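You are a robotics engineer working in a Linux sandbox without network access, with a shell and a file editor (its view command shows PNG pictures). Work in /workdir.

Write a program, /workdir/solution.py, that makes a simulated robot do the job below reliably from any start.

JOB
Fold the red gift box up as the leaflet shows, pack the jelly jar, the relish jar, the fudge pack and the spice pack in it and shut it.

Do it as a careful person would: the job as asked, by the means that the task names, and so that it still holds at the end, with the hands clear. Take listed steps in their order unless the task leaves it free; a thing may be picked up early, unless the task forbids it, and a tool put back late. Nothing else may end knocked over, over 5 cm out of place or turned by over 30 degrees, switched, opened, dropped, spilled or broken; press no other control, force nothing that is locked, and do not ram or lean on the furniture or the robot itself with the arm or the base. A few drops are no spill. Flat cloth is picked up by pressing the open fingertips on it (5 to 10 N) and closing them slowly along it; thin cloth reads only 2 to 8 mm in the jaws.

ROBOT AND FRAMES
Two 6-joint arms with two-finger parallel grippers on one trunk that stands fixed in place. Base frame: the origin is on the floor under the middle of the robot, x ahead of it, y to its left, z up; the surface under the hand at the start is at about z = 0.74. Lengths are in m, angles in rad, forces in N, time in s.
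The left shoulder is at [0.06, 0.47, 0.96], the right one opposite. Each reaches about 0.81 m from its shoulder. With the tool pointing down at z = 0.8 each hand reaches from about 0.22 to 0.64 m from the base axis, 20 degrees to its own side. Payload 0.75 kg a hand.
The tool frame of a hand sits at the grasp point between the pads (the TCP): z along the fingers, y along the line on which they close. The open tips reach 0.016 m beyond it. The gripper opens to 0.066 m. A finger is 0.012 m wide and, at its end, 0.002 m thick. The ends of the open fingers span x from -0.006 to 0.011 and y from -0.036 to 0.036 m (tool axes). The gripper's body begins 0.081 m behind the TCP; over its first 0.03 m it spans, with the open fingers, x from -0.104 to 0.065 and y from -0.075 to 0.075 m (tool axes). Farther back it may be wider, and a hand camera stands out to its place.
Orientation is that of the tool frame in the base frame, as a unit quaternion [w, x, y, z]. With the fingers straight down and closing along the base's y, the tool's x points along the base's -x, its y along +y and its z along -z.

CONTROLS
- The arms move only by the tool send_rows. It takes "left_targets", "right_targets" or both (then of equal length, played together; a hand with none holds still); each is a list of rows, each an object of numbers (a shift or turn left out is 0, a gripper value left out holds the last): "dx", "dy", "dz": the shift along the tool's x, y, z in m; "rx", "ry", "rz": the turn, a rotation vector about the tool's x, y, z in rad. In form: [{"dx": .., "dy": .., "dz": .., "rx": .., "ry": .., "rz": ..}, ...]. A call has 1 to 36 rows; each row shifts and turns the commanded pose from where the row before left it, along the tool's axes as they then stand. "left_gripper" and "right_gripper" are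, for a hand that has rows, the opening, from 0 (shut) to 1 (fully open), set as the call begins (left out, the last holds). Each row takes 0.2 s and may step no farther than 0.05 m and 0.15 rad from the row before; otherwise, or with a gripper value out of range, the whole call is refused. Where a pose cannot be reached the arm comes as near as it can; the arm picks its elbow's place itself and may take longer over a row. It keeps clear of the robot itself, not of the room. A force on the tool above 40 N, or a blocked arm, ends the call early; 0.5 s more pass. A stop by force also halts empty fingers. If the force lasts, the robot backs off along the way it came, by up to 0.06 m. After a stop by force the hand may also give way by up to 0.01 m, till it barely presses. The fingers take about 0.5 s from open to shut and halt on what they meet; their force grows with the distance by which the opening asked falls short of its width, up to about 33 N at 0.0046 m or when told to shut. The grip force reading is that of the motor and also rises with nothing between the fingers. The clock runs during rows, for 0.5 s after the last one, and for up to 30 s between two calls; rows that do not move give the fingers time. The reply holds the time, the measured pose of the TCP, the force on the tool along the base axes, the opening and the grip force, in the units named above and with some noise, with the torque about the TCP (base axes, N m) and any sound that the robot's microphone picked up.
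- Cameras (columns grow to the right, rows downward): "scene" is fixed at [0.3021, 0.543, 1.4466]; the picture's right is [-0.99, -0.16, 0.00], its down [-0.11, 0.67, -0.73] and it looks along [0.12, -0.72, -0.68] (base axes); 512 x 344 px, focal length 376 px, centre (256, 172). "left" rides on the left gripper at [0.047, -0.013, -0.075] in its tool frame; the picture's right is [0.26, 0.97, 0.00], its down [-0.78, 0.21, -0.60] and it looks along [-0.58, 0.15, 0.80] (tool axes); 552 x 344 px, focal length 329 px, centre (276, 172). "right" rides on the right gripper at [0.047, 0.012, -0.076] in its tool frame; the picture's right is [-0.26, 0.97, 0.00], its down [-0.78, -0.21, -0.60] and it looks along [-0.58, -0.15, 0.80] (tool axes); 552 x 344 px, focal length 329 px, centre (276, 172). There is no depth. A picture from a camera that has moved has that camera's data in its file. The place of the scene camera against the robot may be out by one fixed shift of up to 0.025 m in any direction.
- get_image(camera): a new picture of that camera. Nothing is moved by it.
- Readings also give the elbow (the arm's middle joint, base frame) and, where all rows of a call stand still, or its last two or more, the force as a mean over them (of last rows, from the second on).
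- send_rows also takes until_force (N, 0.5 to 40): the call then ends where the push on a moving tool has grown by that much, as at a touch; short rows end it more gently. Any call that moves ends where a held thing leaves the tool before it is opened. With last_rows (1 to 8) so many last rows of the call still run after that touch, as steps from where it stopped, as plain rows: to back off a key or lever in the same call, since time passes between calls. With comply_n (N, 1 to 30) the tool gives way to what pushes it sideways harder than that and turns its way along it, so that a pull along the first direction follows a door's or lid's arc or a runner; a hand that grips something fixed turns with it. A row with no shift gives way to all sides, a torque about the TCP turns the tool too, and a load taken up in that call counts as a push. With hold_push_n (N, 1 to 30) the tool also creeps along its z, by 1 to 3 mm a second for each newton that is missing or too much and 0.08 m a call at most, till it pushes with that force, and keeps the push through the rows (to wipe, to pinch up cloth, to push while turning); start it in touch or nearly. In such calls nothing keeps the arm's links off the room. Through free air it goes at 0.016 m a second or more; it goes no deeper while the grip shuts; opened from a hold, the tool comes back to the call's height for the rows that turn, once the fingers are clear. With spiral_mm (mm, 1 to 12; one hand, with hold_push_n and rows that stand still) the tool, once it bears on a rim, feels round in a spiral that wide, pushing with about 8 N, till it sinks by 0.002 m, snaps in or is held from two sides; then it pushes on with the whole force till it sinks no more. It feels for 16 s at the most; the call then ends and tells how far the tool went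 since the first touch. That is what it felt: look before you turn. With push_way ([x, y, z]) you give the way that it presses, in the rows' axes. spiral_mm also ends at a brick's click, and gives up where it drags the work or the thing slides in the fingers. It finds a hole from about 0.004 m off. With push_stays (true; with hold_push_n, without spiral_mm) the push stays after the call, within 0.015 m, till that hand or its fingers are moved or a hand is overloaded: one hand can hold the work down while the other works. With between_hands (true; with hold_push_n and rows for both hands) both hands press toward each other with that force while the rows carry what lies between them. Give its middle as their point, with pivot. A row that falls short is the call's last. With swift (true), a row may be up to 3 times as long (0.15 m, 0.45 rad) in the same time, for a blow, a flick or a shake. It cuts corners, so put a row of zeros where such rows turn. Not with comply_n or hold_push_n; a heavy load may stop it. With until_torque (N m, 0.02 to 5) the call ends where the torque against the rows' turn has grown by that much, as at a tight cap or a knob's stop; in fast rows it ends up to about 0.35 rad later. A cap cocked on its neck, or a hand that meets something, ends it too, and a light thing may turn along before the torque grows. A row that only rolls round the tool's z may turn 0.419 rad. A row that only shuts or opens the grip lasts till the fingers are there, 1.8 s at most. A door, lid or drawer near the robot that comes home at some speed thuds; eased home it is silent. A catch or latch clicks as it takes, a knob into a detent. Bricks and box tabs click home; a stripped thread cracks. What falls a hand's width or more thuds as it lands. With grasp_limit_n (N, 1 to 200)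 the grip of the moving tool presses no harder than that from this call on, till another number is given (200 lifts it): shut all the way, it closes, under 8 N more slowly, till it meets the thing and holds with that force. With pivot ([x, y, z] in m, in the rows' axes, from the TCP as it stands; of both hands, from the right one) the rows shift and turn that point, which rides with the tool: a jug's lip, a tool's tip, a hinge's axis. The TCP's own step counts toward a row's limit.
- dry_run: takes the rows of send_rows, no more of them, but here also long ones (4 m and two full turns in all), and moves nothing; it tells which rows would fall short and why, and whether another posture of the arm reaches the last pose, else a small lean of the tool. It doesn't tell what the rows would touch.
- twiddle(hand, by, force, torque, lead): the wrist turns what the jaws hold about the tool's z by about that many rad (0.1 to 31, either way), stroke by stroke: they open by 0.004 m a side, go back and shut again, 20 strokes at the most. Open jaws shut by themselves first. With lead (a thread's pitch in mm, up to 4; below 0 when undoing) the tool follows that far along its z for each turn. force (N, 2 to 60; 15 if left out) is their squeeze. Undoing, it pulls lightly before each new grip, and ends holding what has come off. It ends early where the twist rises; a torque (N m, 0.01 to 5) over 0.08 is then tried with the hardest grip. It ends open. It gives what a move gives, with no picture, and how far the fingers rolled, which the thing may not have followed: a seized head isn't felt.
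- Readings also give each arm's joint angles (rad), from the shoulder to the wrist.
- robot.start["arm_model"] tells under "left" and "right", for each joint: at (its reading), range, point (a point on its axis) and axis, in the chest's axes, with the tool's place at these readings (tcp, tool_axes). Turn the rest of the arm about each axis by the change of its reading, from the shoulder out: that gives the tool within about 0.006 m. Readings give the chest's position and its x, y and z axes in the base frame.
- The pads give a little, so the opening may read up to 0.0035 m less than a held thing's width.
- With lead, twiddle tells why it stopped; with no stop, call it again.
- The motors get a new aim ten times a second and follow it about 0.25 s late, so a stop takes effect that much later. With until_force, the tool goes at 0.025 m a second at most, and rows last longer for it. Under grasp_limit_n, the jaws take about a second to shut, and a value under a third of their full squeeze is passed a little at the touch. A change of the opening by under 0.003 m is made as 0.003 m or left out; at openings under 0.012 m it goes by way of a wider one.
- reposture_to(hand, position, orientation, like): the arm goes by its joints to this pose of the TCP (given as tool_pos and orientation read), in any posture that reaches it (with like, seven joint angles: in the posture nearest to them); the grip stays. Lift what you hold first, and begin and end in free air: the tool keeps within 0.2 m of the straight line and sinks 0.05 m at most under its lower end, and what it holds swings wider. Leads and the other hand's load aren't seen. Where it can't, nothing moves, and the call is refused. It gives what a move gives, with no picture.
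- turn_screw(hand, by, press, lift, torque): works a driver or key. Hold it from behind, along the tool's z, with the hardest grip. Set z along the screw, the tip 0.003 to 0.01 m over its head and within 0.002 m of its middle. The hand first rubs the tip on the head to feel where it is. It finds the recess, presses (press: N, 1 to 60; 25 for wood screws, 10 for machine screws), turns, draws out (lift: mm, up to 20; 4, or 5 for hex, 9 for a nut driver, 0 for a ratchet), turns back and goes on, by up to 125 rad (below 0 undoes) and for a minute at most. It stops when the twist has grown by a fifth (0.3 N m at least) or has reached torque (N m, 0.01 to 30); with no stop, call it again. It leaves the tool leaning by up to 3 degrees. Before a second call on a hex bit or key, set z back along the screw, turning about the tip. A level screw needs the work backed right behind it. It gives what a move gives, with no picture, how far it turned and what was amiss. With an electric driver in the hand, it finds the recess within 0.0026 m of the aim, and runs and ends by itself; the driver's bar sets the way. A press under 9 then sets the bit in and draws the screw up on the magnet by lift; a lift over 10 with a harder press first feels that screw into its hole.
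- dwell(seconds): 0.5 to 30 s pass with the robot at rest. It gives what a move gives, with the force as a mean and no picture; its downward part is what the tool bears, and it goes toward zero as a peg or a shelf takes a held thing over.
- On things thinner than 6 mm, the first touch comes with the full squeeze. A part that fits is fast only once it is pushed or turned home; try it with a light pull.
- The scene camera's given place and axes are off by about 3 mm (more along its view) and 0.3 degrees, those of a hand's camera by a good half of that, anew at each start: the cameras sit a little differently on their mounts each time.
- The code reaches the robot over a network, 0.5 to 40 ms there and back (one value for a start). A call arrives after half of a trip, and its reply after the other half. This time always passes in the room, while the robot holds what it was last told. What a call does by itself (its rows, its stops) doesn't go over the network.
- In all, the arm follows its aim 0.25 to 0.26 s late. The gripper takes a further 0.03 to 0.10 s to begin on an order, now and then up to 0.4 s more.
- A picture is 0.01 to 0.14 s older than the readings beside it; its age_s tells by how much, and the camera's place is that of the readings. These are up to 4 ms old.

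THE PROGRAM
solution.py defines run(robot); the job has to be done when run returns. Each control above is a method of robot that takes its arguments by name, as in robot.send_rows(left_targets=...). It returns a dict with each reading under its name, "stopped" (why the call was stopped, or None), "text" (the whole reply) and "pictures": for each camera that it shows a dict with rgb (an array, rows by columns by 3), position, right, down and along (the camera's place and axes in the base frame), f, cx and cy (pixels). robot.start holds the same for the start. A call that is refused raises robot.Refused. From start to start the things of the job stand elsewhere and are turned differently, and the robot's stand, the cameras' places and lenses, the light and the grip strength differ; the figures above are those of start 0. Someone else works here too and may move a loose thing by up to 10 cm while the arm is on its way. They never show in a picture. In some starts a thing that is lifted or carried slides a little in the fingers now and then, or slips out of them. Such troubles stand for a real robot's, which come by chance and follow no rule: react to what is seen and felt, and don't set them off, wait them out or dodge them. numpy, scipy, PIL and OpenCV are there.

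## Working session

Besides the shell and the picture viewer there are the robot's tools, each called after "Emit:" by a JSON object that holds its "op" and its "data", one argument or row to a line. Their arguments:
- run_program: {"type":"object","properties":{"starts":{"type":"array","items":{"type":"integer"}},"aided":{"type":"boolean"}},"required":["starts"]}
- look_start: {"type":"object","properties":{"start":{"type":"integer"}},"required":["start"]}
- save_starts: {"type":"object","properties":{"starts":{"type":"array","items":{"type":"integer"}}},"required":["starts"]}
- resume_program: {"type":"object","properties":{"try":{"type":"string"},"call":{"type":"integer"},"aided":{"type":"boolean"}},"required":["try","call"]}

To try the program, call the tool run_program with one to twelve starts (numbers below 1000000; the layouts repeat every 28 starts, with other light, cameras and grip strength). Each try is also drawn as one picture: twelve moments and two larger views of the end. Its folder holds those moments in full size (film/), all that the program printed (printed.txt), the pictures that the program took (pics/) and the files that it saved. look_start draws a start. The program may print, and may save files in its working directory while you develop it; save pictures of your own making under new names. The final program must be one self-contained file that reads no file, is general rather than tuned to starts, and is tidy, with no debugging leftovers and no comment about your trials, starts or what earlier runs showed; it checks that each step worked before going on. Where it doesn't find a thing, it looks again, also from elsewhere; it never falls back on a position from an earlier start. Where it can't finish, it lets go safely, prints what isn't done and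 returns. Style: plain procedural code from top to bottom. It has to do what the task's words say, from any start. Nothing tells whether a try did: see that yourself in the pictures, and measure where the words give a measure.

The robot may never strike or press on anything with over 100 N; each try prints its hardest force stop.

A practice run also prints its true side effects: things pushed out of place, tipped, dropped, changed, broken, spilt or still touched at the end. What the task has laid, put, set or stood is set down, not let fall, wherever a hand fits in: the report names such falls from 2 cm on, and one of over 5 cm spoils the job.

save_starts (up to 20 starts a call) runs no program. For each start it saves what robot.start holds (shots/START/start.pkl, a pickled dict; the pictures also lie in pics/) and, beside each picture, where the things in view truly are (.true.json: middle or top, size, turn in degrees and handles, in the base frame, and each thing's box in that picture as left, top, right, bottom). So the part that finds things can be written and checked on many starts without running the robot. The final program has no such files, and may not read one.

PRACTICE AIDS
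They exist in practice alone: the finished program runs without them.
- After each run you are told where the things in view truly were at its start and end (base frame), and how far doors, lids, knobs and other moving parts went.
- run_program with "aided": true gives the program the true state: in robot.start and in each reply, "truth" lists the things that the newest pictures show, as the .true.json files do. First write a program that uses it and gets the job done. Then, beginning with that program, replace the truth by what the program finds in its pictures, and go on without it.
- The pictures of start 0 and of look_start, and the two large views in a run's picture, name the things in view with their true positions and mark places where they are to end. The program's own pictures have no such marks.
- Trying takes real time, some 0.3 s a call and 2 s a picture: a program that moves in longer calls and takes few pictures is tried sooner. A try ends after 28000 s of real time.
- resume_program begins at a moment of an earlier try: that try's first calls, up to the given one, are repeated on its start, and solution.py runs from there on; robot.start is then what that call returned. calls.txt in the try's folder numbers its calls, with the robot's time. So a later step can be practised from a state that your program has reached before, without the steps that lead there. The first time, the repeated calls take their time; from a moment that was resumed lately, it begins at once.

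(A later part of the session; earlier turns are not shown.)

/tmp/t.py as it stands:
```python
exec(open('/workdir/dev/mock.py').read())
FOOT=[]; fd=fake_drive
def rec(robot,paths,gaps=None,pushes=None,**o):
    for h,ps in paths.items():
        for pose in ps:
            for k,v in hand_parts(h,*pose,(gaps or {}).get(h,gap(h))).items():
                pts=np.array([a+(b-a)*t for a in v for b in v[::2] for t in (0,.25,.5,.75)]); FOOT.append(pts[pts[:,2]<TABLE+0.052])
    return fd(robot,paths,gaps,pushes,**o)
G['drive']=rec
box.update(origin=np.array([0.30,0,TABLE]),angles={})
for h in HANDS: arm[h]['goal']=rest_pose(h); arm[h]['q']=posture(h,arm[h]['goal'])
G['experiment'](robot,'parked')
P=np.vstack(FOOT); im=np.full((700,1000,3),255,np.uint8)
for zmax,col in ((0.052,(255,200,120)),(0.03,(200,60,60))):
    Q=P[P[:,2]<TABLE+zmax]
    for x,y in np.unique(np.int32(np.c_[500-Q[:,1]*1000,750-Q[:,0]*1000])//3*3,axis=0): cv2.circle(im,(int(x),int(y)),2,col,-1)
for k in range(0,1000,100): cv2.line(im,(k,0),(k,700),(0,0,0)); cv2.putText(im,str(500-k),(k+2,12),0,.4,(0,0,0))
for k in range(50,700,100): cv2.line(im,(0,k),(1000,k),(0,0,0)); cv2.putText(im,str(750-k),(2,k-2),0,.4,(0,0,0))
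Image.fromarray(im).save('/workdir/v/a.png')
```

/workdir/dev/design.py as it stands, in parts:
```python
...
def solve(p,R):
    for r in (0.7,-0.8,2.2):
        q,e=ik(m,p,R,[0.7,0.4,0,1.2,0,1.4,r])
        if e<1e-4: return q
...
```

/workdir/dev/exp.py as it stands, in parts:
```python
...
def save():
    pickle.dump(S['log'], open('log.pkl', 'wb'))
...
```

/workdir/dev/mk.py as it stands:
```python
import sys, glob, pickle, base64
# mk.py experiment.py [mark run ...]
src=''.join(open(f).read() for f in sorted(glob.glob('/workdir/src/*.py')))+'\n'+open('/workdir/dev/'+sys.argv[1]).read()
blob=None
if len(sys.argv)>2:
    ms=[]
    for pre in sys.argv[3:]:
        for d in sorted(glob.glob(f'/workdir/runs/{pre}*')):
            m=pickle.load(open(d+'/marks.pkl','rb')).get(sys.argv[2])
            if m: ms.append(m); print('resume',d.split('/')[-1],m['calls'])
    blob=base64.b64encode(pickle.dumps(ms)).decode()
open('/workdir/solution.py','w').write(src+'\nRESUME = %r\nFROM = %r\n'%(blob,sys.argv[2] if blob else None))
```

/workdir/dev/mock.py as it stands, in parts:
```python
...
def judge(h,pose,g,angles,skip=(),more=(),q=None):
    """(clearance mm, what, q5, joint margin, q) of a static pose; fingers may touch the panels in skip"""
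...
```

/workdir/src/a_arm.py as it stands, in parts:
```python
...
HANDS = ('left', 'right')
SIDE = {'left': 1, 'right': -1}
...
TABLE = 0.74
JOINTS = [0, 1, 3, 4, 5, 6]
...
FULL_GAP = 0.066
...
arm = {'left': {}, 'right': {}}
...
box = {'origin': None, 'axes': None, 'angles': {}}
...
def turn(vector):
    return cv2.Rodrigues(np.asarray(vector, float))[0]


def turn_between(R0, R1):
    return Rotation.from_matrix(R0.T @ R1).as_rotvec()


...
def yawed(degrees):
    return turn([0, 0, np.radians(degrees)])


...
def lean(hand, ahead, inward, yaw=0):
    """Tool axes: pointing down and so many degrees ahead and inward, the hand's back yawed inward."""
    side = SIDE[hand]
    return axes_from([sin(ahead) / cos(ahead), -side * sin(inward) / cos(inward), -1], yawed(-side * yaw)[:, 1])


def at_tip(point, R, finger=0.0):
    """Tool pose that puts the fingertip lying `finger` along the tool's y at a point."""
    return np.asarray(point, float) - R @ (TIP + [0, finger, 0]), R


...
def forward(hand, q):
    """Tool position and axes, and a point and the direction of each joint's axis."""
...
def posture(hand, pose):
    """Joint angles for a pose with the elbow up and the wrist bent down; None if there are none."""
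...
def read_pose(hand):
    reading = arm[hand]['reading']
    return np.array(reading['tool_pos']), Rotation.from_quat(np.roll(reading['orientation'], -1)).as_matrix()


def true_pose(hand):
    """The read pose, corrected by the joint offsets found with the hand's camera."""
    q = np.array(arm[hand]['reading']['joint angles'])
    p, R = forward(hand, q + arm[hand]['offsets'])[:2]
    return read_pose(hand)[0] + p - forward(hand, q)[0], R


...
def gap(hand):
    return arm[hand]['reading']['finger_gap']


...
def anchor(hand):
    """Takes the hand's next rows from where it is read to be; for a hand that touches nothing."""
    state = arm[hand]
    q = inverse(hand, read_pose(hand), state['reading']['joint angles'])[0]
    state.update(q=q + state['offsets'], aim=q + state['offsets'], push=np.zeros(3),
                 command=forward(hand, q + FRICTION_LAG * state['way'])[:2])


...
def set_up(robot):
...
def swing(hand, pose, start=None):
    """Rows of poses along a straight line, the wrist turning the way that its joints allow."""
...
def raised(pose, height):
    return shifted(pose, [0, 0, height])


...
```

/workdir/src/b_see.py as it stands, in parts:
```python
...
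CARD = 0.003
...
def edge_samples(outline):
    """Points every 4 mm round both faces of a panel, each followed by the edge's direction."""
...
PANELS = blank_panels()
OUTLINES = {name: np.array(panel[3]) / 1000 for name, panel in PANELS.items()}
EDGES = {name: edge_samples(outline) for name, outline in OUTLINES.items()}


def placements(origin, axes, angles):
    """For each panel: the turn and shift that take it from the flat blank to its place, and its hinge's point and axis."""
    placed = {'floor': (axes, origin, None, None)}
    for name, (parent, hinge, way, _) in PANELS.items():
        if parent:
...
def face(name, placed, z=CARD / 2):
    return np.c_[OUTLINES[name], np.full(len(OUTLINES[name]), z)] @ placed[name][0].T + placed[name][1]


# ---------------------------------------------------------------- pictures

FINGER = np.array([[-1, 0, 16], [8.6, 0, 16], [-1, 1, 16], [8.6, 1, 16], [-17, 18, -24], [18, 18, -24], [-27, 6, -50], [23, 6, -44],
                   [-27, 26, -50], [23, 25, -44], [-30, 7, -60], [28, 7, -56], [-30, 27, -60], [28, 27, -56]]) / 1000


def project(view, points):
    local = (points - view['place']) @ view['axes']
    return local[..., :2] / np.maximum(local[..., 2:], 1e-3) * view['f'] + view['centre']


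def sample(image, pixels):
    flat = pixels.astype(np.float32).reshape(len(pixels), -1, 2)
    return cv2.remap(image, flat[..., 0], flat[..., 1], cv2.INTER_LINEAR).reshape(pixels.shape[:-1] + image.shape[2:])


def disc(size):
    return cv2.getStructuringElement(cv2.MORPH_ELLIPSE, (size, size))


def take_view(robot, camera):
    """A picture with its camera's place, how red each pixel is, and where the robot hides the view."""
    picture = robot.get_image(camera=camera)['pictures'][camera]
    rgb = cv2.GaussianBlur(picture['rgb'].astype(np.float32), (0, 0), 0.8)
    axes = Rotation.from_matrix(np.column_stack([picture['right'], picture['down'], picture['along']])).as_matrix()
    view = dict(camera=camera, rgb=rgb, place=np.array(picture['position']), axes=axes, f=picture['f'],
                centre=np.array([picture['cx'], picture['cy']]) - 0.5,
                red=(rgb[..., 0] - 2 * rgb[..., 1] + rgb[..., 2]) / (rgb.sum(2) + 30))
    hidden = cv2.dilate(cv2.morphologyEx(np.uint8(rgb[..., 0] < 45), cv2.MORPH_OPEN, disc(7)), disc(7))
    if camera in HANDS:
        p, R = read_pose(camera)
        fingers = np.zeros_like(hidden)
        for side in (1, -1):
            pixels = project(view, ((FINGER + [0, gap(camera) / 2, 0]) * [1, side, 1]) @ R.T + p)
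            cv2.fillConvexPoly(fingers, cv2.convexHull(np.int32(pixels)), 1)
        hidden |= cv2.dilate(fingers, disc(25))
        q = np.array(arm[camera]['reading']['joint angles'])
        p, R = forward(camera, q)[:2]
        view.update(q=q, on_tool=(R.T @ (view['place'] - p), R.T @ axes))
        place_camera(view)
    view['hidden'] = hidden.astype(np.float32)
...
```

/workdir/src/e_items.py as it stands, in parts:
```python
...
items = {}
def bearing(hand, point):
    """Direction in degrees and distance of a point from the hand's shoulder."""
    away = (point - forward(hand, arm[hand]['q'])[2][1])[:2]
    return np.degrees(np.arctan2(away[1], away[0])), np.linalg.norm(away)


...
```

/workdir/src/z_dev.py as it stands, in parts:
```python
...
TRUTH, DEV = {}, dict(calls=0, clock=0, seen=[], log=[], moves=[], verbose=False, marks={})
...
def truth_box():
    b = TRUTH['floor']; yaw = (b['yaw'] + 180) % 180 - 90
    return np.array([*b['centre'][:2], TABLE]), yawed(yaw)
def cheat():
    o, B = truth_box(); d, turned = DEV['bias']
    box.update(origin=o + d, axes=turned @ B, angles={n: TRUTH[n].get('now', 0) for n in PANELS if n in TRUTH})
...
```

```bash
cd /workdir; sed -n 1,40p dev/geo.py | cut -c1-260; cat > /tmp/p2.py <<'E'
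exec(open('/workdir/dev/mock.py').read())
box.update(origin=np.array([0.43,0,TABLE]))
A={'front':88,'back':90}; A.update({h+n:90 for h in HANDS for n in(' outer',' top',' inner',' front ear',' back ear')})
h='right'
for name,u,w,z,g in (('pack',-0.022,0.03,0.008,0.045),('pack',-0.026,0.045,0.008,0.045),('jar',0.03,0.031,0.02,0.052)):
  for yaw in (0,180):
    for tilt in (5,10,15,20,28):
        pose=at_tip(box['origin']+[u,SIDE[h]*w,z],lean(h,tilt,0,yaw)); j=judge(h,pose,g,A)
        far=[posture(h,raised(at_tip([0.6,-y,TABLE+z],yawed(bearing(h,np.array([.6,-y,0]))[0])@lean(h,tilt,0,yaw)),0.09)) is not None for y in (.14,.2,.26,.32)]
        print(name,u,yaw,tilt,j and j[:3],far)
E
python3 /tmp/p2.py
```

```text
from scipy.spatial import ConvexHull
from PIL import Image
def boxpts(x, y, z): return np.array([[a, b, c] for a in x for b in y for c in z], float)
def cyl(a, b, r, n=10):
    f = frame(b - a, [0.3, 0.5, 0.81]); t = np.arange(n) * 2 * np.pi / n
    ring = r * (np.outer(np.cos(t), f[:, 0]) + np.outer(np.sin(t), f[:, 1]))
    return np.vstack([a + ring, b + ring])
FING = np.array([[-1, 0, 16], [8.6, 0, 16], [-1, 1, 16], [8.6, 1, 16], [-17, 18, -24], [18, 18, -24], [-27, 6, -50], [23, 6, -44], [-27, 26, -50], [23, 25, -44],
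                   [-30, 7, -60], [28, 7, -56], [-30, 27, -60], [28, 27, -56], [-30, 7, -75], [28, 7, -75], [-30, 27, -75], [28, 27, -75]]) / 1000
def hand_parts(h, p, R, gap, q=None):
    s = 1 if h == 'left' else -1
    L = {'f+': FING + [0, gap / 2, 0], 'f-': (FING + [0, gap / 2, 0]) * [1, -1, 1], 'rail': boxpts((-.03, .03), (-.078, .078), (-.075, -.11)),
         'cam': boxpts((.03, .066), (-s * .013 - .014, -s * .013 + .014), (-.074, -.103)), 'block': boxpts((-.11, -.03), (-.025, .025), (-.098, -.15)),
         'wrist': boxpts((-.032, .032), (-.036, .036), (-.11, -.22))}
    out = {k: v @ R.T + p for k, v in L.items()}
    if q is not None:
        pts = fk(MODEL[h], q)[2]; out['fore'] = cyl(pts[3], pts[5], 0.035); out['upper'] = cyl(pts[1], pts[3], 0.045)
    return out
def panel_parts(o, B, ang):
    F = panel_frames(ang); out = {}
    for n in NAMES:
        p = outline(n); P = np.vstack([np.c_[p, np.full(len(p), z)] for z in (0, CARD)])
        out[n] = (P @ F[n][0].T + F[n][1]) @ B.T + o
    return out
def gjk(A, Bq, it=40):
    """distance between hulls (Frank-Wolfe style); 0 when they overlap"""
    from scipy.optimize import nnls
    D = (A[:, None] - Bq[None]).reshape(-1, 3)
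    w, _ = nnls(np.vstack([D.T, np.full(len(D), 10.)]), np.r_[0, 0, 0, 10.], maxiter=2000)
    return np.linalg.norm(w @ D)
PLAT = boxpts((-0.2, 0.18), (-0.7, 0.7), (0.79, 0.833))
def clear(parts, others, below=0.012):
    out = []
    for a, A in parts.items():
        for b, Bq in others.items():
            if (A.min(0) - Bq.max(0)).max() > below or (Bq.min(0) - A.max(0)).max() > below: continue
            d = gjk(A, Bq)
            if d < below: out.append((a, b, round(d * 1000)))
    return out
def draw(groups, eye, at, size=(520, 400), f=700):
pack -0.022 0 5 ((0, 'block', 'lid'), np.float64(1.1), np.float64(0.27)) [False, True, True, True]
pack -0.022 0 10 ((0, 'block', 'lid'), np.float64(1.01), np.float64(0.31)) [False, True, True, True]
pack -0.022 0 15 ((3, 'f+', 'front'), np.float64(0.93), np.float64(0.34)) [True, True, True, True]
pack -0.022 0 20 ((0, 'f+', 'front'), np.float64(0.86), np.float64(0.36)) [True, True, True, True]
pack -0.022 0 28 ((0, 'f+', 'front'), np.float64(0.79), np.float64(0.38)) [True, True, True, True]
pack -0.022 180 5 ((5, 'f+', 'floor'), np.float64(1.08), np.float64(0.29)) [False, False, False, False]
pack -0.022 180 10 ((1, 'f+', 'front'), np.float64(0.99), np.float64(0.32)) [False, False, False, False]
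pack -0.022 180 15 ((0, 'f+', 'front'), np.float64(0.91), np.float64(0.35)) [False, False, False, False]
pack -0.022 180 20 ((0, 'f+', 'front'), np.float64(0.85), np.float64(0.37)) [False, False, False, False]
pack -0.022 180 28 ((0, 'f+', 'front'), np.float64(0.78), np.float64(0.38)) [False, False, False, False]
pack -0.026 0 5 ((0, 'block', 'lid'), np.float64(1.04), np.float64(0.33)) [False, True, True, True]
pack -0.026 0 10 ((0, 'block', 'lid'), np.float64(0.95), np.float64(0.36)) [False, True, True, True]
pack -0.026 0 15 ((0, 'f+', 'front'), np.float64(0.88), np.float64(0.39)) [True, True, True, True]
pack -0.026 0 20 ((0, 'f+', 'front'), np.float64(0.81), np.float64(0.41)) [True, True, True, True]
pack -0.026 0 28 ((0, 'f+', 'front'), np.float64(0.75), np.float64(0.42)) [True, True, True, True]
pack -0.026 180 5 ((0, 'f+', 'right inner'), np.float64(1.02), np.float64(0.34)) [False, False, False, False]
pack -0.026 180 10 ((0, 'f+', 'front'), np.float64(0.94), np.float64(0.37)) [False, False, False, False]
pack -0.026 180 15 ((0, 'f+', 'front'), np.float64(0.86), np.float64(0.4)) [False, False, False, False]
pack -0.026 180 20 ((0, 'f+', 'front'), np.float64(0.8), np.float64(0.41)) [False, False, False, False]
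pack -0.026 180 28 ((0, 'f+', 'front'), np.float64(0.74), np.float64(0.43)) [False, False, False, False]
jar 0.03 0 5 ((0, 'block', 'lid'), np.float64(1.27), np.float64(0.14)) [False, True, True, True]
jar 0.03 0 10 ((0, 'block', 'lid'), np.float64(1.15), np.float64(0.2)) [False, True, True, True]
jar 0.03 0 15 ((0, 'block', 'lid'), np.float64(1.04), np.float64(0.25)) [True, True, True, True]
jar 0.03 0 20 ((0, 'block', 'lid'), np.float64(0.95), np.float64(0.29)) [True, True, True, True]
jar 0.03 0 28 ((0, 'block', 'lid'), np.float64(0.84), np.float64(0.32)) [True, True, True, True]
jar 0.03 180 5 ((0, 'cam', 'lid'), np.float64(1.24), np.float64(0.17)) [False, False, False, False]
jar 0.03 180 10 ((0, 'cam', 'lid'), np.float64(1.12), np.float64(0.22)) [False, False, False, False]
jar 0.03 180 15 ((0, 'cam', 'lid'), np.float64(1.02), np.float64(0.27)) [False, False, False, False]
jar 0.03 180 20 ((5, 'cam', 'lid'), np.float64(0.93), np.float64(0.3)) [False, False, False, False]
jar 0.03 180 28 ((7, 'f+', 'right inner'), np.float64(0.83), np.float64(0.33)) [False, False, False, False]
```

```bash
cd /workdir; python3 dev/mk.py e14.py; sed -i "s/G\['experiment'\](robot,'parked')/G['UNTIL']='left'; G['need']=lambda *a:0; G['experiment'](robot,'parked')/" /tmp/t.py; python3 /tmp/t.py 2>&1 | grep '?' | cut -c1-200 | head -30
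```

```text
   ? 29 rows left lim6/ 7@25
   ? 4 rows left lim6/ 11@1
   ? 3 rows left lim6/ 10@0
   ? 3 rows left lim6/ 10@0
   ? 36 rows left block/table 7@23
   ? 18 rows left block/table 7@13
   ? 5 rows left block/left wing 2@4; right block/right wing 2@4
   ? 5 rows left block/left wing 2@0; right block/right wing 2@0
   ? 5 rows hands rail/rail 14@2
   ? 6 rows hands rail/rail 14@0
   ? 7 rows left rail/left wing 2@6
   ? 3 rows left rail/left wing 2@0
   ? 6 rows left rail/left wing 2@0
   ? 2 rows right block/right wing 5@1
   ? 2 rows right block/lid 6@1; right block/right wing 5@0
   ? 2 rows right block/lid 6@0; right block/right wing 5@0
   ? 4 rows right block/lid 6@0; right block/right wing 6@0
   ? 4 rows right block/lid 6@0; right block/right wing 6@0
   ? 3 rows right block/lid 6@0; right block/right wing 6@0
   ? 6 rows right block/lid 6@0; right block/right wing 6@0
   ? 4 rows right block/lid 6@0; right block/right wing 6@0
   ? 4 rows right block/lid 6@0; right block/right wing 6@0
   ? 3 rows right block/lid 6@0; right block/right wing 6@0
   ? 6 rows right block/lid 6@0; right block/right wing 6@0
   ? 4 rows right block/lid 6@0; right block/right wing 6@0
   ? 4 rows right block/lid 6@0; right block/right wing 6@0
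   ? 3 rows right block/lid 6@0; right block/right wing 6@0
   ? 6 rows right block/lid 6@0; right block/right wing 6@0
   ? 3 rows right block/lid 6@0; right block/right wing 6@0
   ? 2 rows left rail/left wing 2@0
```

View /workdir/v/a.png

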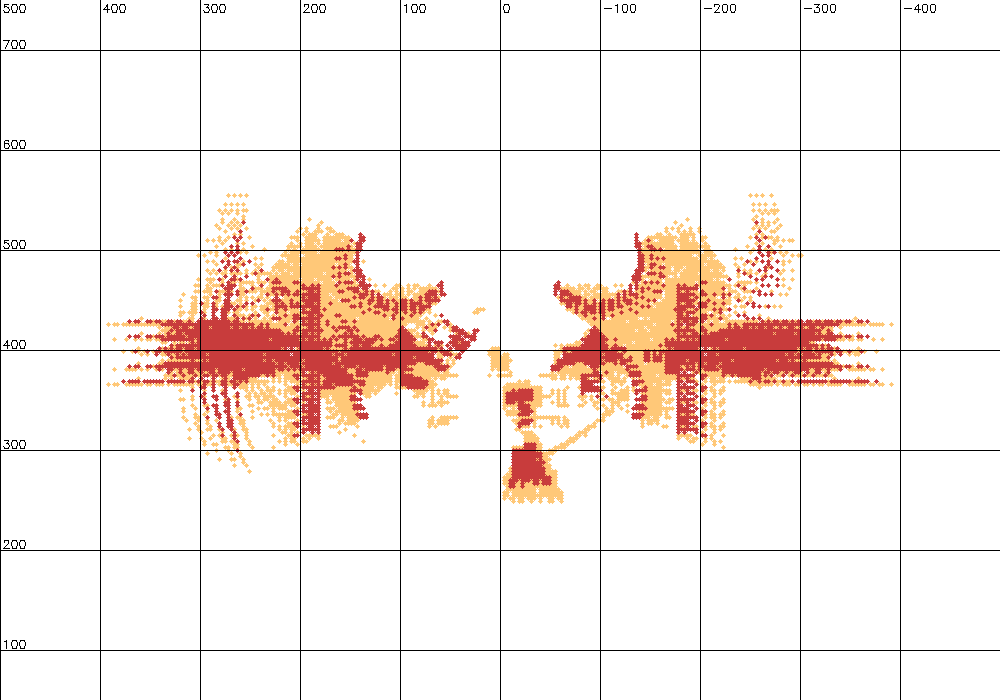

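```bash
cd /workdir; mkdir -p old && cp -r src old/src6 && python3 - <<'E'
s=open('src/b_see.py').read()
head=s[:s.index('# ---------------------------------------------------------------- pictures')]
head=head.replace('''EDGES = {name: edge_samples(outline) for name, outline in OUTLINES.items()}
''','''EDGES = {name: edge_samples(outline) for name, outline in OUTLINES.items()}
CREASES = list(PANELS)[1:]


def hangs_on(name, crease):
    return name is not None and (name == crease or hangs_on(PANELS[name][0], crease))
''')
head+='''def box_panels(**angles):
    return placements(box['origin'], box['axes'], {**box['angles'], **angles})


'''
body='''# ---------------------------------------------------------------- pictures

FINGER = np.array([[-1, 0, 16], [8.6, 0, 16], [-1, 1, 16], [8.6, 1, 16], [-17, 18, -24], [18, 18, -24], [-27, 6, -50], [23, 6, -44],
                   [-27, 26, -50], [23, 25, -44], [-30, 7, -60], [28, 7, -56], [-30, 27, -60], [28, 27, -56]]) / 1000
wood = {}
scene_error = np.zeros(6)


def project(view, points):
    local = (points - view['place']) @ view['axes']
    return local[..., :2] / np.maximum(local[..., 2:], 1e-3) * view['f'] + view['centre']


def sample(image, pixels):
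    flat = pixels.astype(np.float32).reshape(len(pixels), -1, 2)
    return cv2.remap(image, flat[..., 0], flat[..., 1], cv2.INTER_LINEAR).reshape(pixels.shape[:-1] + image.shape[2:])


def grid(middle, span, cell):
    """A level square of points round a middle, x along the rows and y along the columns."""
    steps = np.arange(-round(span / cell), round(span / cell) + 1) * cell
    return middle + np.stack([*np.meshgrid(steps, steps, indexing='ij'), np.zeros((len(steps),) * 2)], -1)


def disc(size):
    return cv2.getStructuringElement(cv2.MORPH_ELLIPSE, (size, size))


def filled(mask):
    mask = cv2.morphologyEx(np.uint8(mask), cv2.MORPH_CLOSE, disc(3))
    return cv2.drawContours(mask, cv2.findContours(mask, cv2.RETR_EXTERNAL, cv2.CHAIN_APPROX_SIMPLE)[0], -1, 1, -1) > 0


def plain_view(picture):
    rgb = cv2.GaussianBlur(picture['rgb'].astype(np.float32), (0, 0), 0.8)
    axes = Rotation.from_matrix(np.column_stack([picture['right'], picture['down'], picture['along']])).as_matrix()
    return dict(rgb=rgb, place=np.array(picture['position']), axes=axes, f=picture['f'], centre=np.array([picture['cx'], picture['cy']]) - 0.5,
                red=(rgb[..., 0] - 2 * rgb[..., 1] + rgb[..., 2]) / (rgb.sum(2) + 30))


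def learn_wood(robot):
    """The table's colour in each camera, against which the other colours are judged."""
    for camera, picture in robot.start['pictures'].items():
        view = plain_view(picture)
        pixels = project(view, grid([0.5, 0, TABLE], 0.3, 0.005))
        rgb = sample(view['rgb'], pixels)
        wood[camera] = np.median(rgb[(rgb[..., 0] > 1.5 * rgb[..., 2]) & (rgb[..., 0] > 50) & (sample(view['red'], pixels) < 0.15)], 0)


def nudge(view, error):
    view.update(place=view['place'] + error[:3], axes=turn(error[3:]) @ view['axes'])


def take_view(robot, camera):
    """A picture with its camera's place, how red and how pale each pixel is, and where the robot hides the view."""
    view = plain_view(robot.get_image(camera=camera)['pictures'][camera])
    colour = view['rgb'] / wood[camera]
    view.update(camera=camera, tint=np.log((colour[..., 1] + 0.05) / (colour[..., 0] + 0.05)))
    dark = (view['rgb'].max(2) < 45) & (view['red'] < 0.15)
    if camera in HANDS:
        p, R = read_pose(camera)
        fingers = np.zeros(dark.shape, np.uint8)
        for side in (1, -1):
            pixels = project(view, ((FINGER + [0, gap(camera) / 2, 0]) * [1, side, 1]) @ R.T + p)
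            cv2.fillConvexPoly(fingers, cv2.convexHull(np.int32(pixels)), 1)
        hidden = cv2.dilate(cv2.morphologyEx(np.uint8(dark), cv2.MORPH_OPEN, disc(7)), disc(7)) | cv2.dilate(fingers, disc(25))
        q = np.array(arm[camera]['reading']['joint angles'])
        p, R = forward(camera, q)[:2]
        view.update(q=q, on_tool=(R.T @ (view['place'] - p), R.T @ view['axes']))
        place_camera(view)
    else:
        grey = (view['tint'] > PALE) & (view['tint'] < GREEN) & (colour[..., 0] < 1.25)
        hidden = cv2.dilate(cv2.morphologyEx(np.uint8(dark | grey), cv2.MORPH_OPEN, disc(5)), disc(7))
        nudge(view, scene_error)
    view['clear'] = np.float32(1 - hidden)
    return view


def place_camera(view):
    """Sets a hand camera's true place; gives how it shifts and turns with the joint offsets and the mount."""
    state = arm[view['camera']]
    p, R, points, axes = forward(view['camera'], view['q'] + state['offsets'])
    view['place'] = p + R @ (view['on_tool'][0] + state['mount'][:3])
    view['axes'] = R @ turn(state['mount'][3:]) @ view['on_tool'][1]
    return np.hstack([np.hstack([np.cross(axes, view['place'] - points), axes]).T, np.kron(np.eye(2), R)])


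def shown(view, image, points):
    """What an image of the view holds at these points; zero where they are hidden or out of the picture."""
    return sample(np.float32(image) * view['clear'], project(view, points)) * ((points - view['place']) @ view['axes'][:, 2] > 0.02)


# ---------------------------------------------------------------- finding the box

def paint(mask, view, polygon):
    local, kept = (polygon - view['place']) @ view['axes'], []
    for a, b in zip(local, np.roll(local, -1, 0)):
        if a[2] > 0.01:
            kept.append(a)
        if (a[2] > 0.01) != (b[2] > 0.01):
            kept.append(a + (b - a) * (0.01 - a[2]) / (b[2] - a[2]))
    if len(kept) > 2:
        kept = np.array(kept)
        cv2.fillPoly(mask, [np.int32(np.round(8 * (kept[:, :2] / kept[:, 2:] * view['f'] + view['centre'])))], 1, shift=3)


def silhouette(view, placed):
    mask = np.zeros(view['red'].shape, np.uint8)
    for name in PANELS:
        for z in (0, CARD):
            paint(mask, view, face(name, placed, z))
    return cv2.morphologyEx(mask, cv2.MORPH_CLOSE, np.ones((3, 3))).astype(np.float32)


def red_votes(view):
    return np.clip((view['red'] - 0.18) / 0.06, -1, 1)


def rim(view, placed):
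    """The points of the box's edges that bound it in a view: place, pixel, outward normal and panel."""
    mask = silhouette(view, placed)
    points = np.vstack([EDGES[name][:, :3] @ placed[name][0].T + placed[name][1] for name in PANELS])
    ways = np.vstack([EDGES[name][:, 3:] @ placed[name][0].T for name in PANELS])
    panels = np.repeat(list(PANELS), [len(EDGES[name]) for name in PANELS])
    pixels = project(view, points)
    along = project(view, points + 1e-3 * ways) - pixels
    normals = along[:, ::-1] * [1, -1] / (np.linalg.norm(along, axis=1, keepdims=True) + 1e-9)
    step = sample(mask, pixels + 1.5 * normals) - sample(mask, pixels - 1.5 * normals)
    normals[step > 0] *= -1
    keep = (np.abs(step) > 0.6) & (sample(mask, pixels + 4 * normals) < 0.3) & ((points - view['place']) @ view['axes'][:, 2] > 0.03)
    keep &= ((pixels > 3) & (pixels < np.array(mask.shape[::-1]) - 4)).all(1) & (sample(view['clear'], pixels) > 0.9)
    return points[keep], pixels[keep], normals[keep], panels[keep]


def seek_edges(view, pixels, normals, reach):
    """How far along each normal the red ends, and whether it does within reach."""
    steps = np.arange(-reach - 3, reach + 3.1)
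    probes = pixels[:, None] + steps[None, :, None] * normals[:, None]
    red, unseen = sample(view['red'], probes), sample(view['clear'], probes) < 0.9
    fall = (red[:, :-4] + red[:, 1:-3] - red[:, 3:-1] - red[:, 4:]) / 2
    fall[unseen[:, :-4] | unseen[:, 4:]] = 0
    steps = steps[2:-2]
    best = np.argmax((fall * (1 - 0.5 * (steps / reach) ** 2))[:, 1:-1], 1) + 1
    before, peak, after = (fall[np.arange(len(pixels)), best + k] for k in (-1, 0, 1))
    fraction = np.clip(0.5 * (before - after) / np.minimum(before - 2 * peak + after, -1e-6), -1, 1)
    return steps[best] + fraction, (peak > 0.08) & (before > 0) & (after > 0)


def rim_errors(view, placed, reach):
    """For the rim's points whose edge is found: the error in pixels, the panel, and how the error answers
    to a shift and a turn about the base's origin. Last, for all the rim's points, whether they lie on their edge."""
    points, pixels, normals, panels = rim(view, placed)
    if len(points) < 5:
        return np.zeros(0), panels[:0], np.zeros((0, 6)), []
    errors, found = seek_edges(view, pixels, normals, reach)
    local = (points - view['place']) @ view['axes']
    gradient = (np.c_[normals, -(normals * local[:, :2]).sum(1) / local[:, 2]] * view['f'] / local[:, 2:]) @ view['axes'].T
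    return errors[found], panels[found], np.c_[gradient, np.cross(points, gradient)][found], list(found & (np.abs(errors) < 2))


def motions_about(point):
    """Shifts along and turns about the base's axes through a point, as shifts and turns about the base's origin."""
    return np.block([[np.eye(3), np.cross(point, np.eye(3)).T], [np.zeros((3, 3)), np.eye(3)]])


def robust_step(J, errors, reach, state, spread):
    """Gauss-Newton step with outliers weighted down; the state is held to zero with the given spread."""
    prior, step = np.diag(1 / np.square(spread)), np.zeros(len(state))
    for round_ in range(6):
        scale = max(reach / 6, 1) * (2 if round_ < 2 else 1)
        weights = 1 / (1 + ((errors - J @ step) / scale) ** 2) ** 2 / max(reach / 5, 1) ** 2 / 16
        step = np.linalg.solve(J.T @ (weights[:, None] * J) + prior, J.T @ (weights * errors) - prior @ state)
    return step


def shift_box(step):
    box.update(origin=box['origin'] + [*step[:2], 0], axes=turn([0, 0, step[2]]) @ box['axes'])


def rough_box(views, yaws):
    """Places the box, as it is folded, where the views show the most red; it is tried at these yaws from the present one."""
    table, best = grid(box['origin'], 0.7, 0.005), (-np.inf,)
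    votes = [shown(view, red_votes(view), table) for view in views]
    for yaw in yaws:
        placed = placements(box['origin'], yawed(yaw) @ box['axes'], box['angles'])
        scores = 0
        for view, vote in zip(views, votes):
            pattern = np.zeros((161, 161), np.float32)
            for name in PANELS:
                rays = face(name, placed) - view['place']
                shadow = view['place'] + rays * (TABLE - view['place'][2]) / np.minimum(rays[:, 2:], -0.02)
                cv2.fillPoly(pattern, [np.int32(np.round((shadow - box['origin'])[:, 1::-1] / 0.005 + 80))], 1)
            scores = scores + cv2.matchTemplate(vote, pattern, cv2.TM_CCORR)
        i, j = np.unravel_index(scores.argmax(), scores.shape)
        if scores[i, j] > best[0]:
            best = (scores[i, j], table[i + 80, j + 80], yawed(yaw) @ box['axes'])
    box['origin'], box['axes'] = best[1:]


def rough_crease(views, name):
    """Sets a crease to the angle at which the box best covers the red; where the views can't tell, it stays as expected."""
    def covered(angle):
        placed = box_panels(**{name: angle})
        area = sum((silhouette(view, placed) * red_votes(view) * view['clear']).sum() * (np.linalg.norm(view['place'] - box['origin']) / view['f']) ** 2
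                   for view in views)
        return area - 4e-6 * abs(angle - box['angles'].get(name, 0))
    box['angles'][name] = max(np.arange(0, 110, 6.0), key=covered)


def fit_box(views, doubtful=(), slack=(0.015, 0.06), camera_slack=None):
    """Fits the box's place, its creases and a small error of each camera to its rim in the views.
    Gives the share of the rim that lies where it should, and the last camera's error."""
    spread = [slack[0], slack[0], slack[1]] + [0.3 if name in doubtful else 0.04 for name in CREASES]
    first = len(spread)
    for view in views:
        spread += np.repeat(camera_slack or ((0.002, 0.008) if view['camera'] in HANDS else (0.0005, 0.0003)), 3).tolist()
    state = np.zeros(len(spread))
    for width in (0.024, 0.016, 0.01, 0.006, 0.004, 0.003):
        placed, rows, errors, hits = box_panels(), [], [], []
        for k, view in enumerate(views):
            reach = int(np.clip(width * view['f'] / np.linalg.norm(view['place'] - box['origin']), 3, 40))
            error, panels, answers, on_edge = rim_errors(view, placed, reach)
            J = np.zeros((len(error), len(state)))
            J[:, :3] = answers @ motions_about(box['origin'])[:, [0, 1, 5]]
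            for i, name in enumerate(CREASES):
                moved = np.isin(panels, [other for other in PANELS if hangs_on(other, name)])
                J[moved, 3 + i] = answers[moved] @ motions_about(placed[name][2])[:, 3:] @ placed[name][3]
            J[:, first + 6 * k:first + 6 * k + 6] = -answers @ motions_about(view['place'])
            rows.append(J / max(reach / 5, 1))
            errors.append(error / max(reach / 5, 1))
            hits += on_edge
        step = robust_step(np.vstack(rows), np.concatenate(errors), 5, state, spread)
        state += step
        shift_box(step)
        box['angles'] = {name: box['angles'].get(name, 0) + np.degrees(step[3 + i]) for i, name in enumerate(CREASES)}
        for k, view in enumerate(views):
            nudge(view, step[first + 6 * k:first + 6 * k + 6])
    return sum(hits) / (len(hits) + 20), state[-6:]


def fit_arms(views, reaches):
    """Fits the flat blank's place, both arms' joint offsets and the cameras' mounts to the views.
    Gives the share of the blank's rim that lies where it should."""
    spread = np.array([0.05, 0.05, 0.2] + 2 * ([0.012, 0.008, 0.012, 0.04, 0.04, 0.04] + [0.0012] * 3 + [0.003] * 3))
    columns = {'left': slice(3, 15), 'right': slice(15, 27)}
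    for reach in reaches:
        placed, rows, errors, hits = box_panels(), [], [], []
        for view in views:
            motion = place_camera(view)
            error, _, answers, on_edge = rim_errors(view, placed, reach)
            J = np.zeros((len(error), 27))
            J[:, :3] = answers @ motions_about(box['origin'])[:, [0, 1, 5]]
            J[:, columns[view['camera']]] = -answers @ motions_about(view['place']) @ motion
            rows.append(J)
            errors.append(error)
            hits += on_edge
        state = np.concatenate([np.zeros(3)] + [np.r_[arm[hand]['offsets'][JOINTS], arm[hand]['mount']] for hand in HANDS])
        step = robust_step(np.vstack(rows), np.concatenate(errors), reach, state, spread)
        shift_box(step)
        for hand in HANDS:
            arm[hand]['offsets'][JOINTS] += step[columns[hand]][:6]
            arm[hand]['mount'] += step[columns[hand]][6:]
    return sum(hits) / (len(hits) + 20)


SURVEY = [(0.33, 0.19, 1.00, -20, 0, 10), (0.27, 0.26, 0.96, -25, 30, 10), (0.41, 0.20, 0.91, 10, 35, -10),
          (0.36, 0.12, 0.88, 30, 15, 10), (0.47, 0.13, 0.90, 15, 0, 135), (0.29, 0.22, 0.94, 25, -10, 130)]


def survey(robot):
    """Finds the blank and, with it as a target, where the hands truly are. Gives the views."""
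    views = []
    for x, w, z, *angles in SURVEY:
        poses = {hand: (np.array([x, SIDE[hand] * w, z]), lean(hand, *angles)) for hand in HANDS}
        drive(robot, {hand: swing(hand, poses[hand]) + [poses[hand]] for hand in HANDS}, dict.fromkeys(HANDS, FULL_GAP))
        views += [take_view(robot, hand) for hand in HANDS]
    box.update(origin=np.array([0.3, 0, TABLE]), axes=np.eye(3), angles={})
    rough_box(views[:4], range(-60, 61, 2))
    fit_arms(views[:4], (40, 40, 25, 12))
    share = fit_arms(views, (40, 25, 12, 8, 5, 4, 3))
    for hand in HANDS:
        anchor(hand)
        arm[hand]['goal'] = true_pose(hand)
    return views, share


def place_scene_camera(robot):
    """Finds where the scene camera truly is, with the blank as a target. Gives its view."""
    view, known = take_view(robot, 'scene'), dict(box)
    scene_error[:] = fit_box([view], slack=(1e-5, 1e-5), camera_slack=(0.015, 0.005))[1]
    box.update(known)
    return view
'''
body=body.replace("wood = {}\n","PALE, GREEN = 0.16, 0.46\nwood = {}\n")
open('src/b_see.py','w').write(head+body)
E
cat > dev/rep.py <<'E'
"""Replays logged pictures through the vision code."""
import sys,glob,pickle,copy,time,numpy as np,cv2
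from PIL import Image
np.set_printoptions(precision=2,suppress=True,linewidth=200)
exec(''.join(open(f).read() for f in sorted(glob.glob('/workdir/src/*.py'))))
class Rep:
    def __init__(s,run):
        s.d=sorted(glob.glob('/workdir/runs/'+run))[-1]; s.n=int(s.d.split('start')[-1]); s.L=pickle.load(open(s.d+'/log.pkl','rb'))
        f=s.d+'/start.pkl'; s.start=pickle.load(open(f if glob.glob(f) else '/workdir/shots/%d/start.pkl'%s.n,'rb')); s.i=0; s.keep=False
    def get_image(s,camera=None):
        l=s.L[s.i]; s.i+=1; assert camera==l['cam'],(camera,l['cam'])
        for h in HANDS:
            arm[h]['reading']=copy.deepcopy(l['arm'][h]['reading'])
        TRUTH.update(l['truth']); DEV['seen']=l['seen']
        return {'pictures':{camera:dict(l['pic'],rgb=cv2.imdecode(l['pic']['rgb'],1))}}
    def view(s,i): s.i=i; return take_view(s,s.L[i]['cam'])
    def survey(s):
        global drive,swing,anchor
        drive=lambda *a,**k:True; swing=lambda *a:[]; anchor=lambda h:None
        set_up(s); learn_wood(s); scene_error[:]=0; s.i=0
        views,share=survey(s); o,B=truth_box(); DEV['bias']=box['origin']-o,box['axes']@B.T
        return views,share
def err():
    o,B=truth_box(); d,t=DEV['bias']
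    return np.r_[(box['origin']-o-d)[:2]*1000,np.degrees(turn_between(t@B,box['axes'])[2])]
def overlay(view,placed=None):
    im=np.uint8(255*(np.clip(view['rgb'],0,255)/255)**.7); im[view['clear']<.5]//=2; im[view['clear']<.5,2]+=60
    pts,px,nr,pn=rim(view,placed or box_panels())
    for x,y in px: im[int(round(y)),int(round(x))]=(0,255,255)
    return cv2.copyMakeBorder(im,0,0,0,552-im.shape[1],cv2.BORDER_CONSTANT)
def sheet(ims,cols=3,f='a'):
    ims=ims+[ims[0]*0]*(-len(ims)%cols); Image.fromarray(np.vstack([np.hstack(ims[i:i+cols]) for i in range(0,len(ims),cols)])).save('/workdir/v/%s.png'%f)
E
cat > /tmp/v1.py <<'E'
exec(open('/workdir/dev/rep.py').read())
ims=[]
for run in ('031_start3','031_start16','015_start26'):
    r=Rep(run); t=time.time(); views,share=r.survey(); print(run,round(share,2),'bias',DEV['bias'][0]*1000,'%.1fs'%(time.time()-t),[l['cam'][0] for l in r.L][12:],wood)
    v=place_scene_camera(r); print('scene',scene_error*1000); ims.append(overlay(v))
sheet(ims)
E
python3 /tmp/v1.py
```

```text
031_start3 0.9 bias [-1.2711 -1.7847  0.    ] 1.3s ['s', 's', 's', 'l', 'l', 's', 's', 's', 'l', 'r', 'r', 'r', 'r', 'r', 'r', 's', 's', 'r', 'l', 's', 's', 'r', 'l', 's', 's', 's', 's', 'l', 'r', 's', 's', 'l', 'r', 's', 'r', 'r', 's', 's', 's', 'r', 's', 's', 's', 's', 's', 's', 's', 's', 's', 'r', 'l'] {'scene': array([102.9664,  61.1504,  38.8851], dtype=float32), 'right': array([120.7961,  74.1188,  45.9296], dtype=float32), 'left': array([117.1833,  74.7079,  48.5091], dtype=float32)}
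scene [ 3.005  -2.1346 14.4222 -0.1416 -0.2801 -0.0352]
031_start16 0.87 bias [ 1.8228 -0.8759  0.    ] 1.3s ['s', 's', 's', 'l', 'l', 's', 's', 's', 'l', 'r', 'r', 'r', 'r'] {'scene': array([90.6157, 54.9092, 32.429 ], dtype=float32), 'right': array([120.9375,  72.8783,  42.6367], dtype=float32), 'left': array([111.2639,  67.2865,  39.5184], dtype=float32)}
scene [-3.5713 -0.1948  4.4672  0.7398  0.2353 -3.2917]
015_start26 0.88 bias [0.3083 2.0093 0.    ] 1.2s ['s', 's', 'r', 's', 's', 'l', 's'] {'scene': array([110.2206,  72.9516,  45.5293], dtype=float32), 'right': array([123.1035,  81.9943,  51.5158], dtype=float32), 'left': array([143.445 ,  97.4275,  63.1758], dtype=float32)}
scene [ 2.6861  1.9962 14.2232  0.7784 -0.3352  1.2709]
```

```bash
cd /workdir; cat > /tmp/v2.py <<'E'
exec(open('/workdir/dev/rep.py').read())
rng=np.random.default_rng(0); ims=[]
for first,runs in (('031_start3',('031_start3','037_start3','040_start3')),('031_start16',('031_start16',))):
    r=Rep(first); r.survey(); place_scene_camera(r)
    for run in runs:
        r=Rep(run); E={'s':[],'h':[]}
        for i,l in enumerate(r.L):
            if run==first and i<13: continue
            v=r.view(i); cheat(); 
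            if 'floor' not in DEV['seen'] and run[:3]!='040': continue
            T=dict(box['angles']); shift_box(rng.normal(0,1,3)*[.005,.005,.025]); box['angles']={n:a+rng.normal(0,2) for n,a in T.items()}
            t=time.time(); sh,_=fit_box([v]); e=err(); E['s' if l['cam']=='scene' else 'h'].append(e)
            if l['cam']=='scene' and (np.abs(e).max()>2 or sh<.6): print(run,i,l['n'],l['cam'],'%.2f'%sh,e.round(1),'%.2fs'%(time.time()-t)); ims.append(overlay(v))
        for k in E:
            if E[k]: print(run,k,len(E[k]),'median',np.median(E[k],0).round(1),'abs',np.percentile(np.abs(E[k]),[50,90],axis=0).round(1).tolist())
sheet(ims[::max(1,len(ims)//9)][:9])
E
python3 /tmp/v2.py
```

```text
031_start3 18 77 scene 0.83 [-0.7 -2.6  0.2] 0.03s
031_start3 31 130 scene 0.75 [-1.2 -4.5  0.3] 0.02s
031_start3 32 136 scene 0.77 [-0.6 -3.6  0.3] 0.02s
031_start3 36 145 scene 0.72 [0.1 3.4 0.3] 0.03s
031_start3 38 156 scene 0.84 [ 0.1 -4.3  0.1] 0.02s
031_start3 41 160 scene 0.76 [ 1.5 -3.6  0.8] 0.02s
031_start3 42 166 scene 0.72 [0.2 4.  0.1] 0.03s
031_start3 48 178 scene 0.73 [-0.4 -4.7 -0.1] 0.02s
031_start3 49 183 scene 0.64 [-2.9 -2.6 -0.9] 0.02s
031_start3 50 185 scene 0.77 [-0.1 -4.3  0.2] 0.03s
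031_start3 52 191 scene 0.85 [ 0.1 -4.7 -0. ] 0.03s
031_start3 53 196 scene 0.85 [ 0.2 -2.9  0.4] 0.03s
031_start3 54 199 scene 0.79 [ 2.1 -1.2  0.9] 0.02s
031_start3 55 201 scene 0.51 [-0.3 -3.9  0.4] 0.02s
031_start3 58 207 scene 0.51 [-3.1  0.8 -0.7] 0.02s
031_start3 59 209 scene 0.57 [-0.9  0.9 -0.1] 0.02s
031_start3 60 211 scene 0.57 [-1.8  1.2 -0.3] 0.02s
031_start3 s 28 median [-0.1 -1.3  0.2] abs [[0.4, 1.8, 0.3], [1.9, 4.4, 0.7]]
031_start3 h 22 median [ 0.6 -0.2  0.2] abs [[1.4, 2.5, 0.5], [4.7, 6.2, 1.6]]
037_start3 0 199 scene 0.46 [6.5 0.1 2.2] 0.02s
037_start3 1 201 scene 0.57 [-0.6 -0.9  0.3] 0.02s
037_start3 2 203 scene 0.46 [-4.6 -9.2 -0.8] 0.02s
037_start3 3 205 scene 0.40 [-6.   1.1 -1.4] 0.02s
037_start3 4 207 scene 0.40 [ -4.  -12.9  -1. ] 0.02s
037_start3 10 226 scene 0.74 [-3.7  1.2 -0.9] 0.02s
037_start3 11 231 scene 0.56 [-10.3  -1.6   0.4] 0.02s
037_start3 12 233 scene 0.70 [-4.4  0.2 -0.5] 0.02s
037_start3 15 239 scene 0.64 [ -7.  -16.6  -0.1] 0.02s
037_start3 16 241 scene 0.69 [-4.8  0.9 -0.3] 0.02s
037_start3 17 243 scene 0.67 [ 1.  -4.1 -0.2] 0.02s
037_start3 19 247 scene 0.68 [-4.7  0.4 -1. ] 0.02s
037_start3 21 258 scene 0.83 [ 0.7 -2.1 -0.6] 0.02s
037_start3 29 280 scene 0.54 [ 1.6  0.6 -0.7] 0.03s
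037_start3 30 283 scene 0.80 [ 2.8  1.  -1.2] 0.03s
037_start3 34 297 scene 0.88 [ 2.5  0.6 -1.2] 0.02s
037_start3 40 322 scene 0.84 [ 2.   0.6 -0.9] 0.03s
037_start3 41 325 scene 0.80 [ 2.4 -0.  -1.2] 0.03s
037_start3 42 332 scene 0.90 [ 3.4 -2.2 -0.4] 0.03s
037_start3 46 347 scene 0.66 [ 2.7  1.  -1.4] 0.03s
037_start3 48 359 scene 0.83 [ 5.8 -7.1  0.1] 0.03s
037_start3 49 361 scene 0.70 [ 4.6 -3.3 -0.5] 0.03s
037_start3 51 375 scene 0.88 [ 4.6 -0.2 -0. ] 0.03s
037_start3 52 377 scene 0.88 [ 3.8  0.1 -0.4] 0.02s
037_start3 53 381 scene 0.74 [ 1.9 -6.9 -1.1] 0.03s
037_start3 54 385 scene 0.85 [ 2.1 -5.2 -0.6] 0.03s
037_start3 55 386 scene 0.86 [ 4.  -4.3 -0. ] 0.02s
037_start3 s 37 median [ 1.6  0.1 -0.6] abs [[2.5, 1.0, 0.6], [5.9, 7.0, 1.2]]
037_start3 h 19 median [-0.1 -0.3  0.2] abs [[3.0, 1.9, 0.4], [4.8, 5.2, 1.5]]
040_start3 0 379 scene 0.88 [ 4.9  0.1 -0.1] 0.03s
040_start3 1 384 scene 0.82 [ 4.9 -0.7  0. ] 0.03s
040_start3 2 388 scene 0.82 [5.7 0.5 0.7] 0.03s
040_start3 3 389 scene 0.77 [ 5.6 -3.3  0.5] 0.03s
040_start3 4 393 scene 0.78 [ 3.1 -0.4 -1.6] 0.03s
040_start3 13 412 scene 0.84 [ 4.8  3.1 -1.9] 0.03s
040_start3 14 414 scene 0.77 [ 2.9  1.2 -1.1] 0.03s
040_start3 s 16 median [1.3 0.6 0.1] abs [[1.3, 0.8, 0.5], [5.2, 2.1, 1.3]]
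031_start16 17 74 scene 0.83 [3.1 0.7 0.7] 0.03s
031_start16 19 83 scene 0.81 [1.2 3.7 0.1] 0.03s
031_start16 s 5 median [ 1.3 -0.8  0.2] abs [[1.3, 1.3, 0.4], [2.5, 2.9, 0.6]]
031_start16 h 7 median [-0.2 -0.9  0.3] abs [[0.8, 4.1, 0.8], [4.7, 6.5, 1.3]]
```

View /workdir/v/a.png

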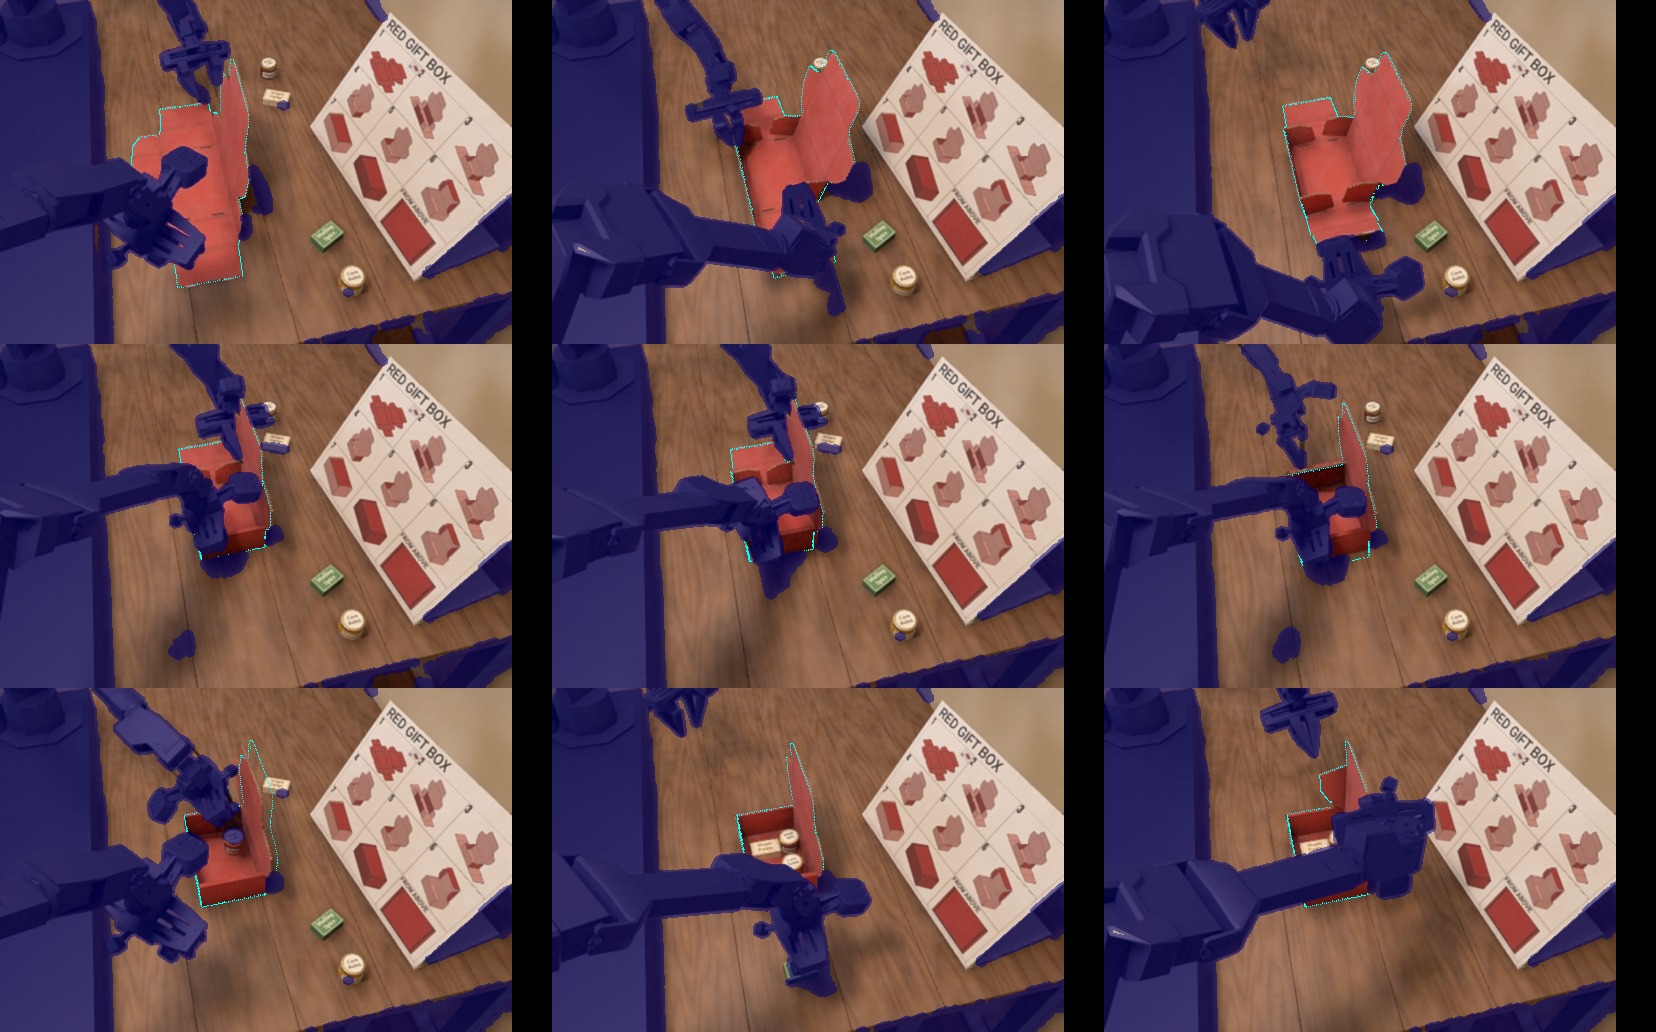

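```bash
cd /workdir; cat > /tmp/v3.py <<'E'
exec(open('/workdir/dev/rep.py').read())
r=Rep('031_start3'); r.survey(); place_scene_camera(r); ims=[]
def zoom(r,i,c=None,k=4):
    v=r.view(i); cheat(); raw=cv2.imdecode(r.L[i]['pic']['rgb'],1)
    if c is None: c=project(v,box['origin']+[0,0,.03])
    x0,y0=int(c[0]-276/k),int(c[1]-172/k); 
    im=cv2.warpAffine(np.uint8(255*(raw/255.)**.7),np.array([[k,0,-x0*k],[0,k,-y0*k]],float),(552,344),flags=cv2.INTER_CUBIC)
    for x,y in rim(v,box_panels())[1][::3]: cv2.circle(im,(int(round((x-x0)*k)),int(round((y-y0)*k))),1,(0,255,255),-1)
    ims.append(im)
zoom(r,12,k=3); zoom(r,52,k=3)
for i in (34,39,40,43): zoom(r,i,(276,172),1)
r=Rep('037_start3'); zoom(r,22,k=4); zoom(r,24,(276,172),1); zoom(r,25,(276,172),1)
sheet(ims)
E
python3 /tmp/v3.py
```

```text
(no output)
```

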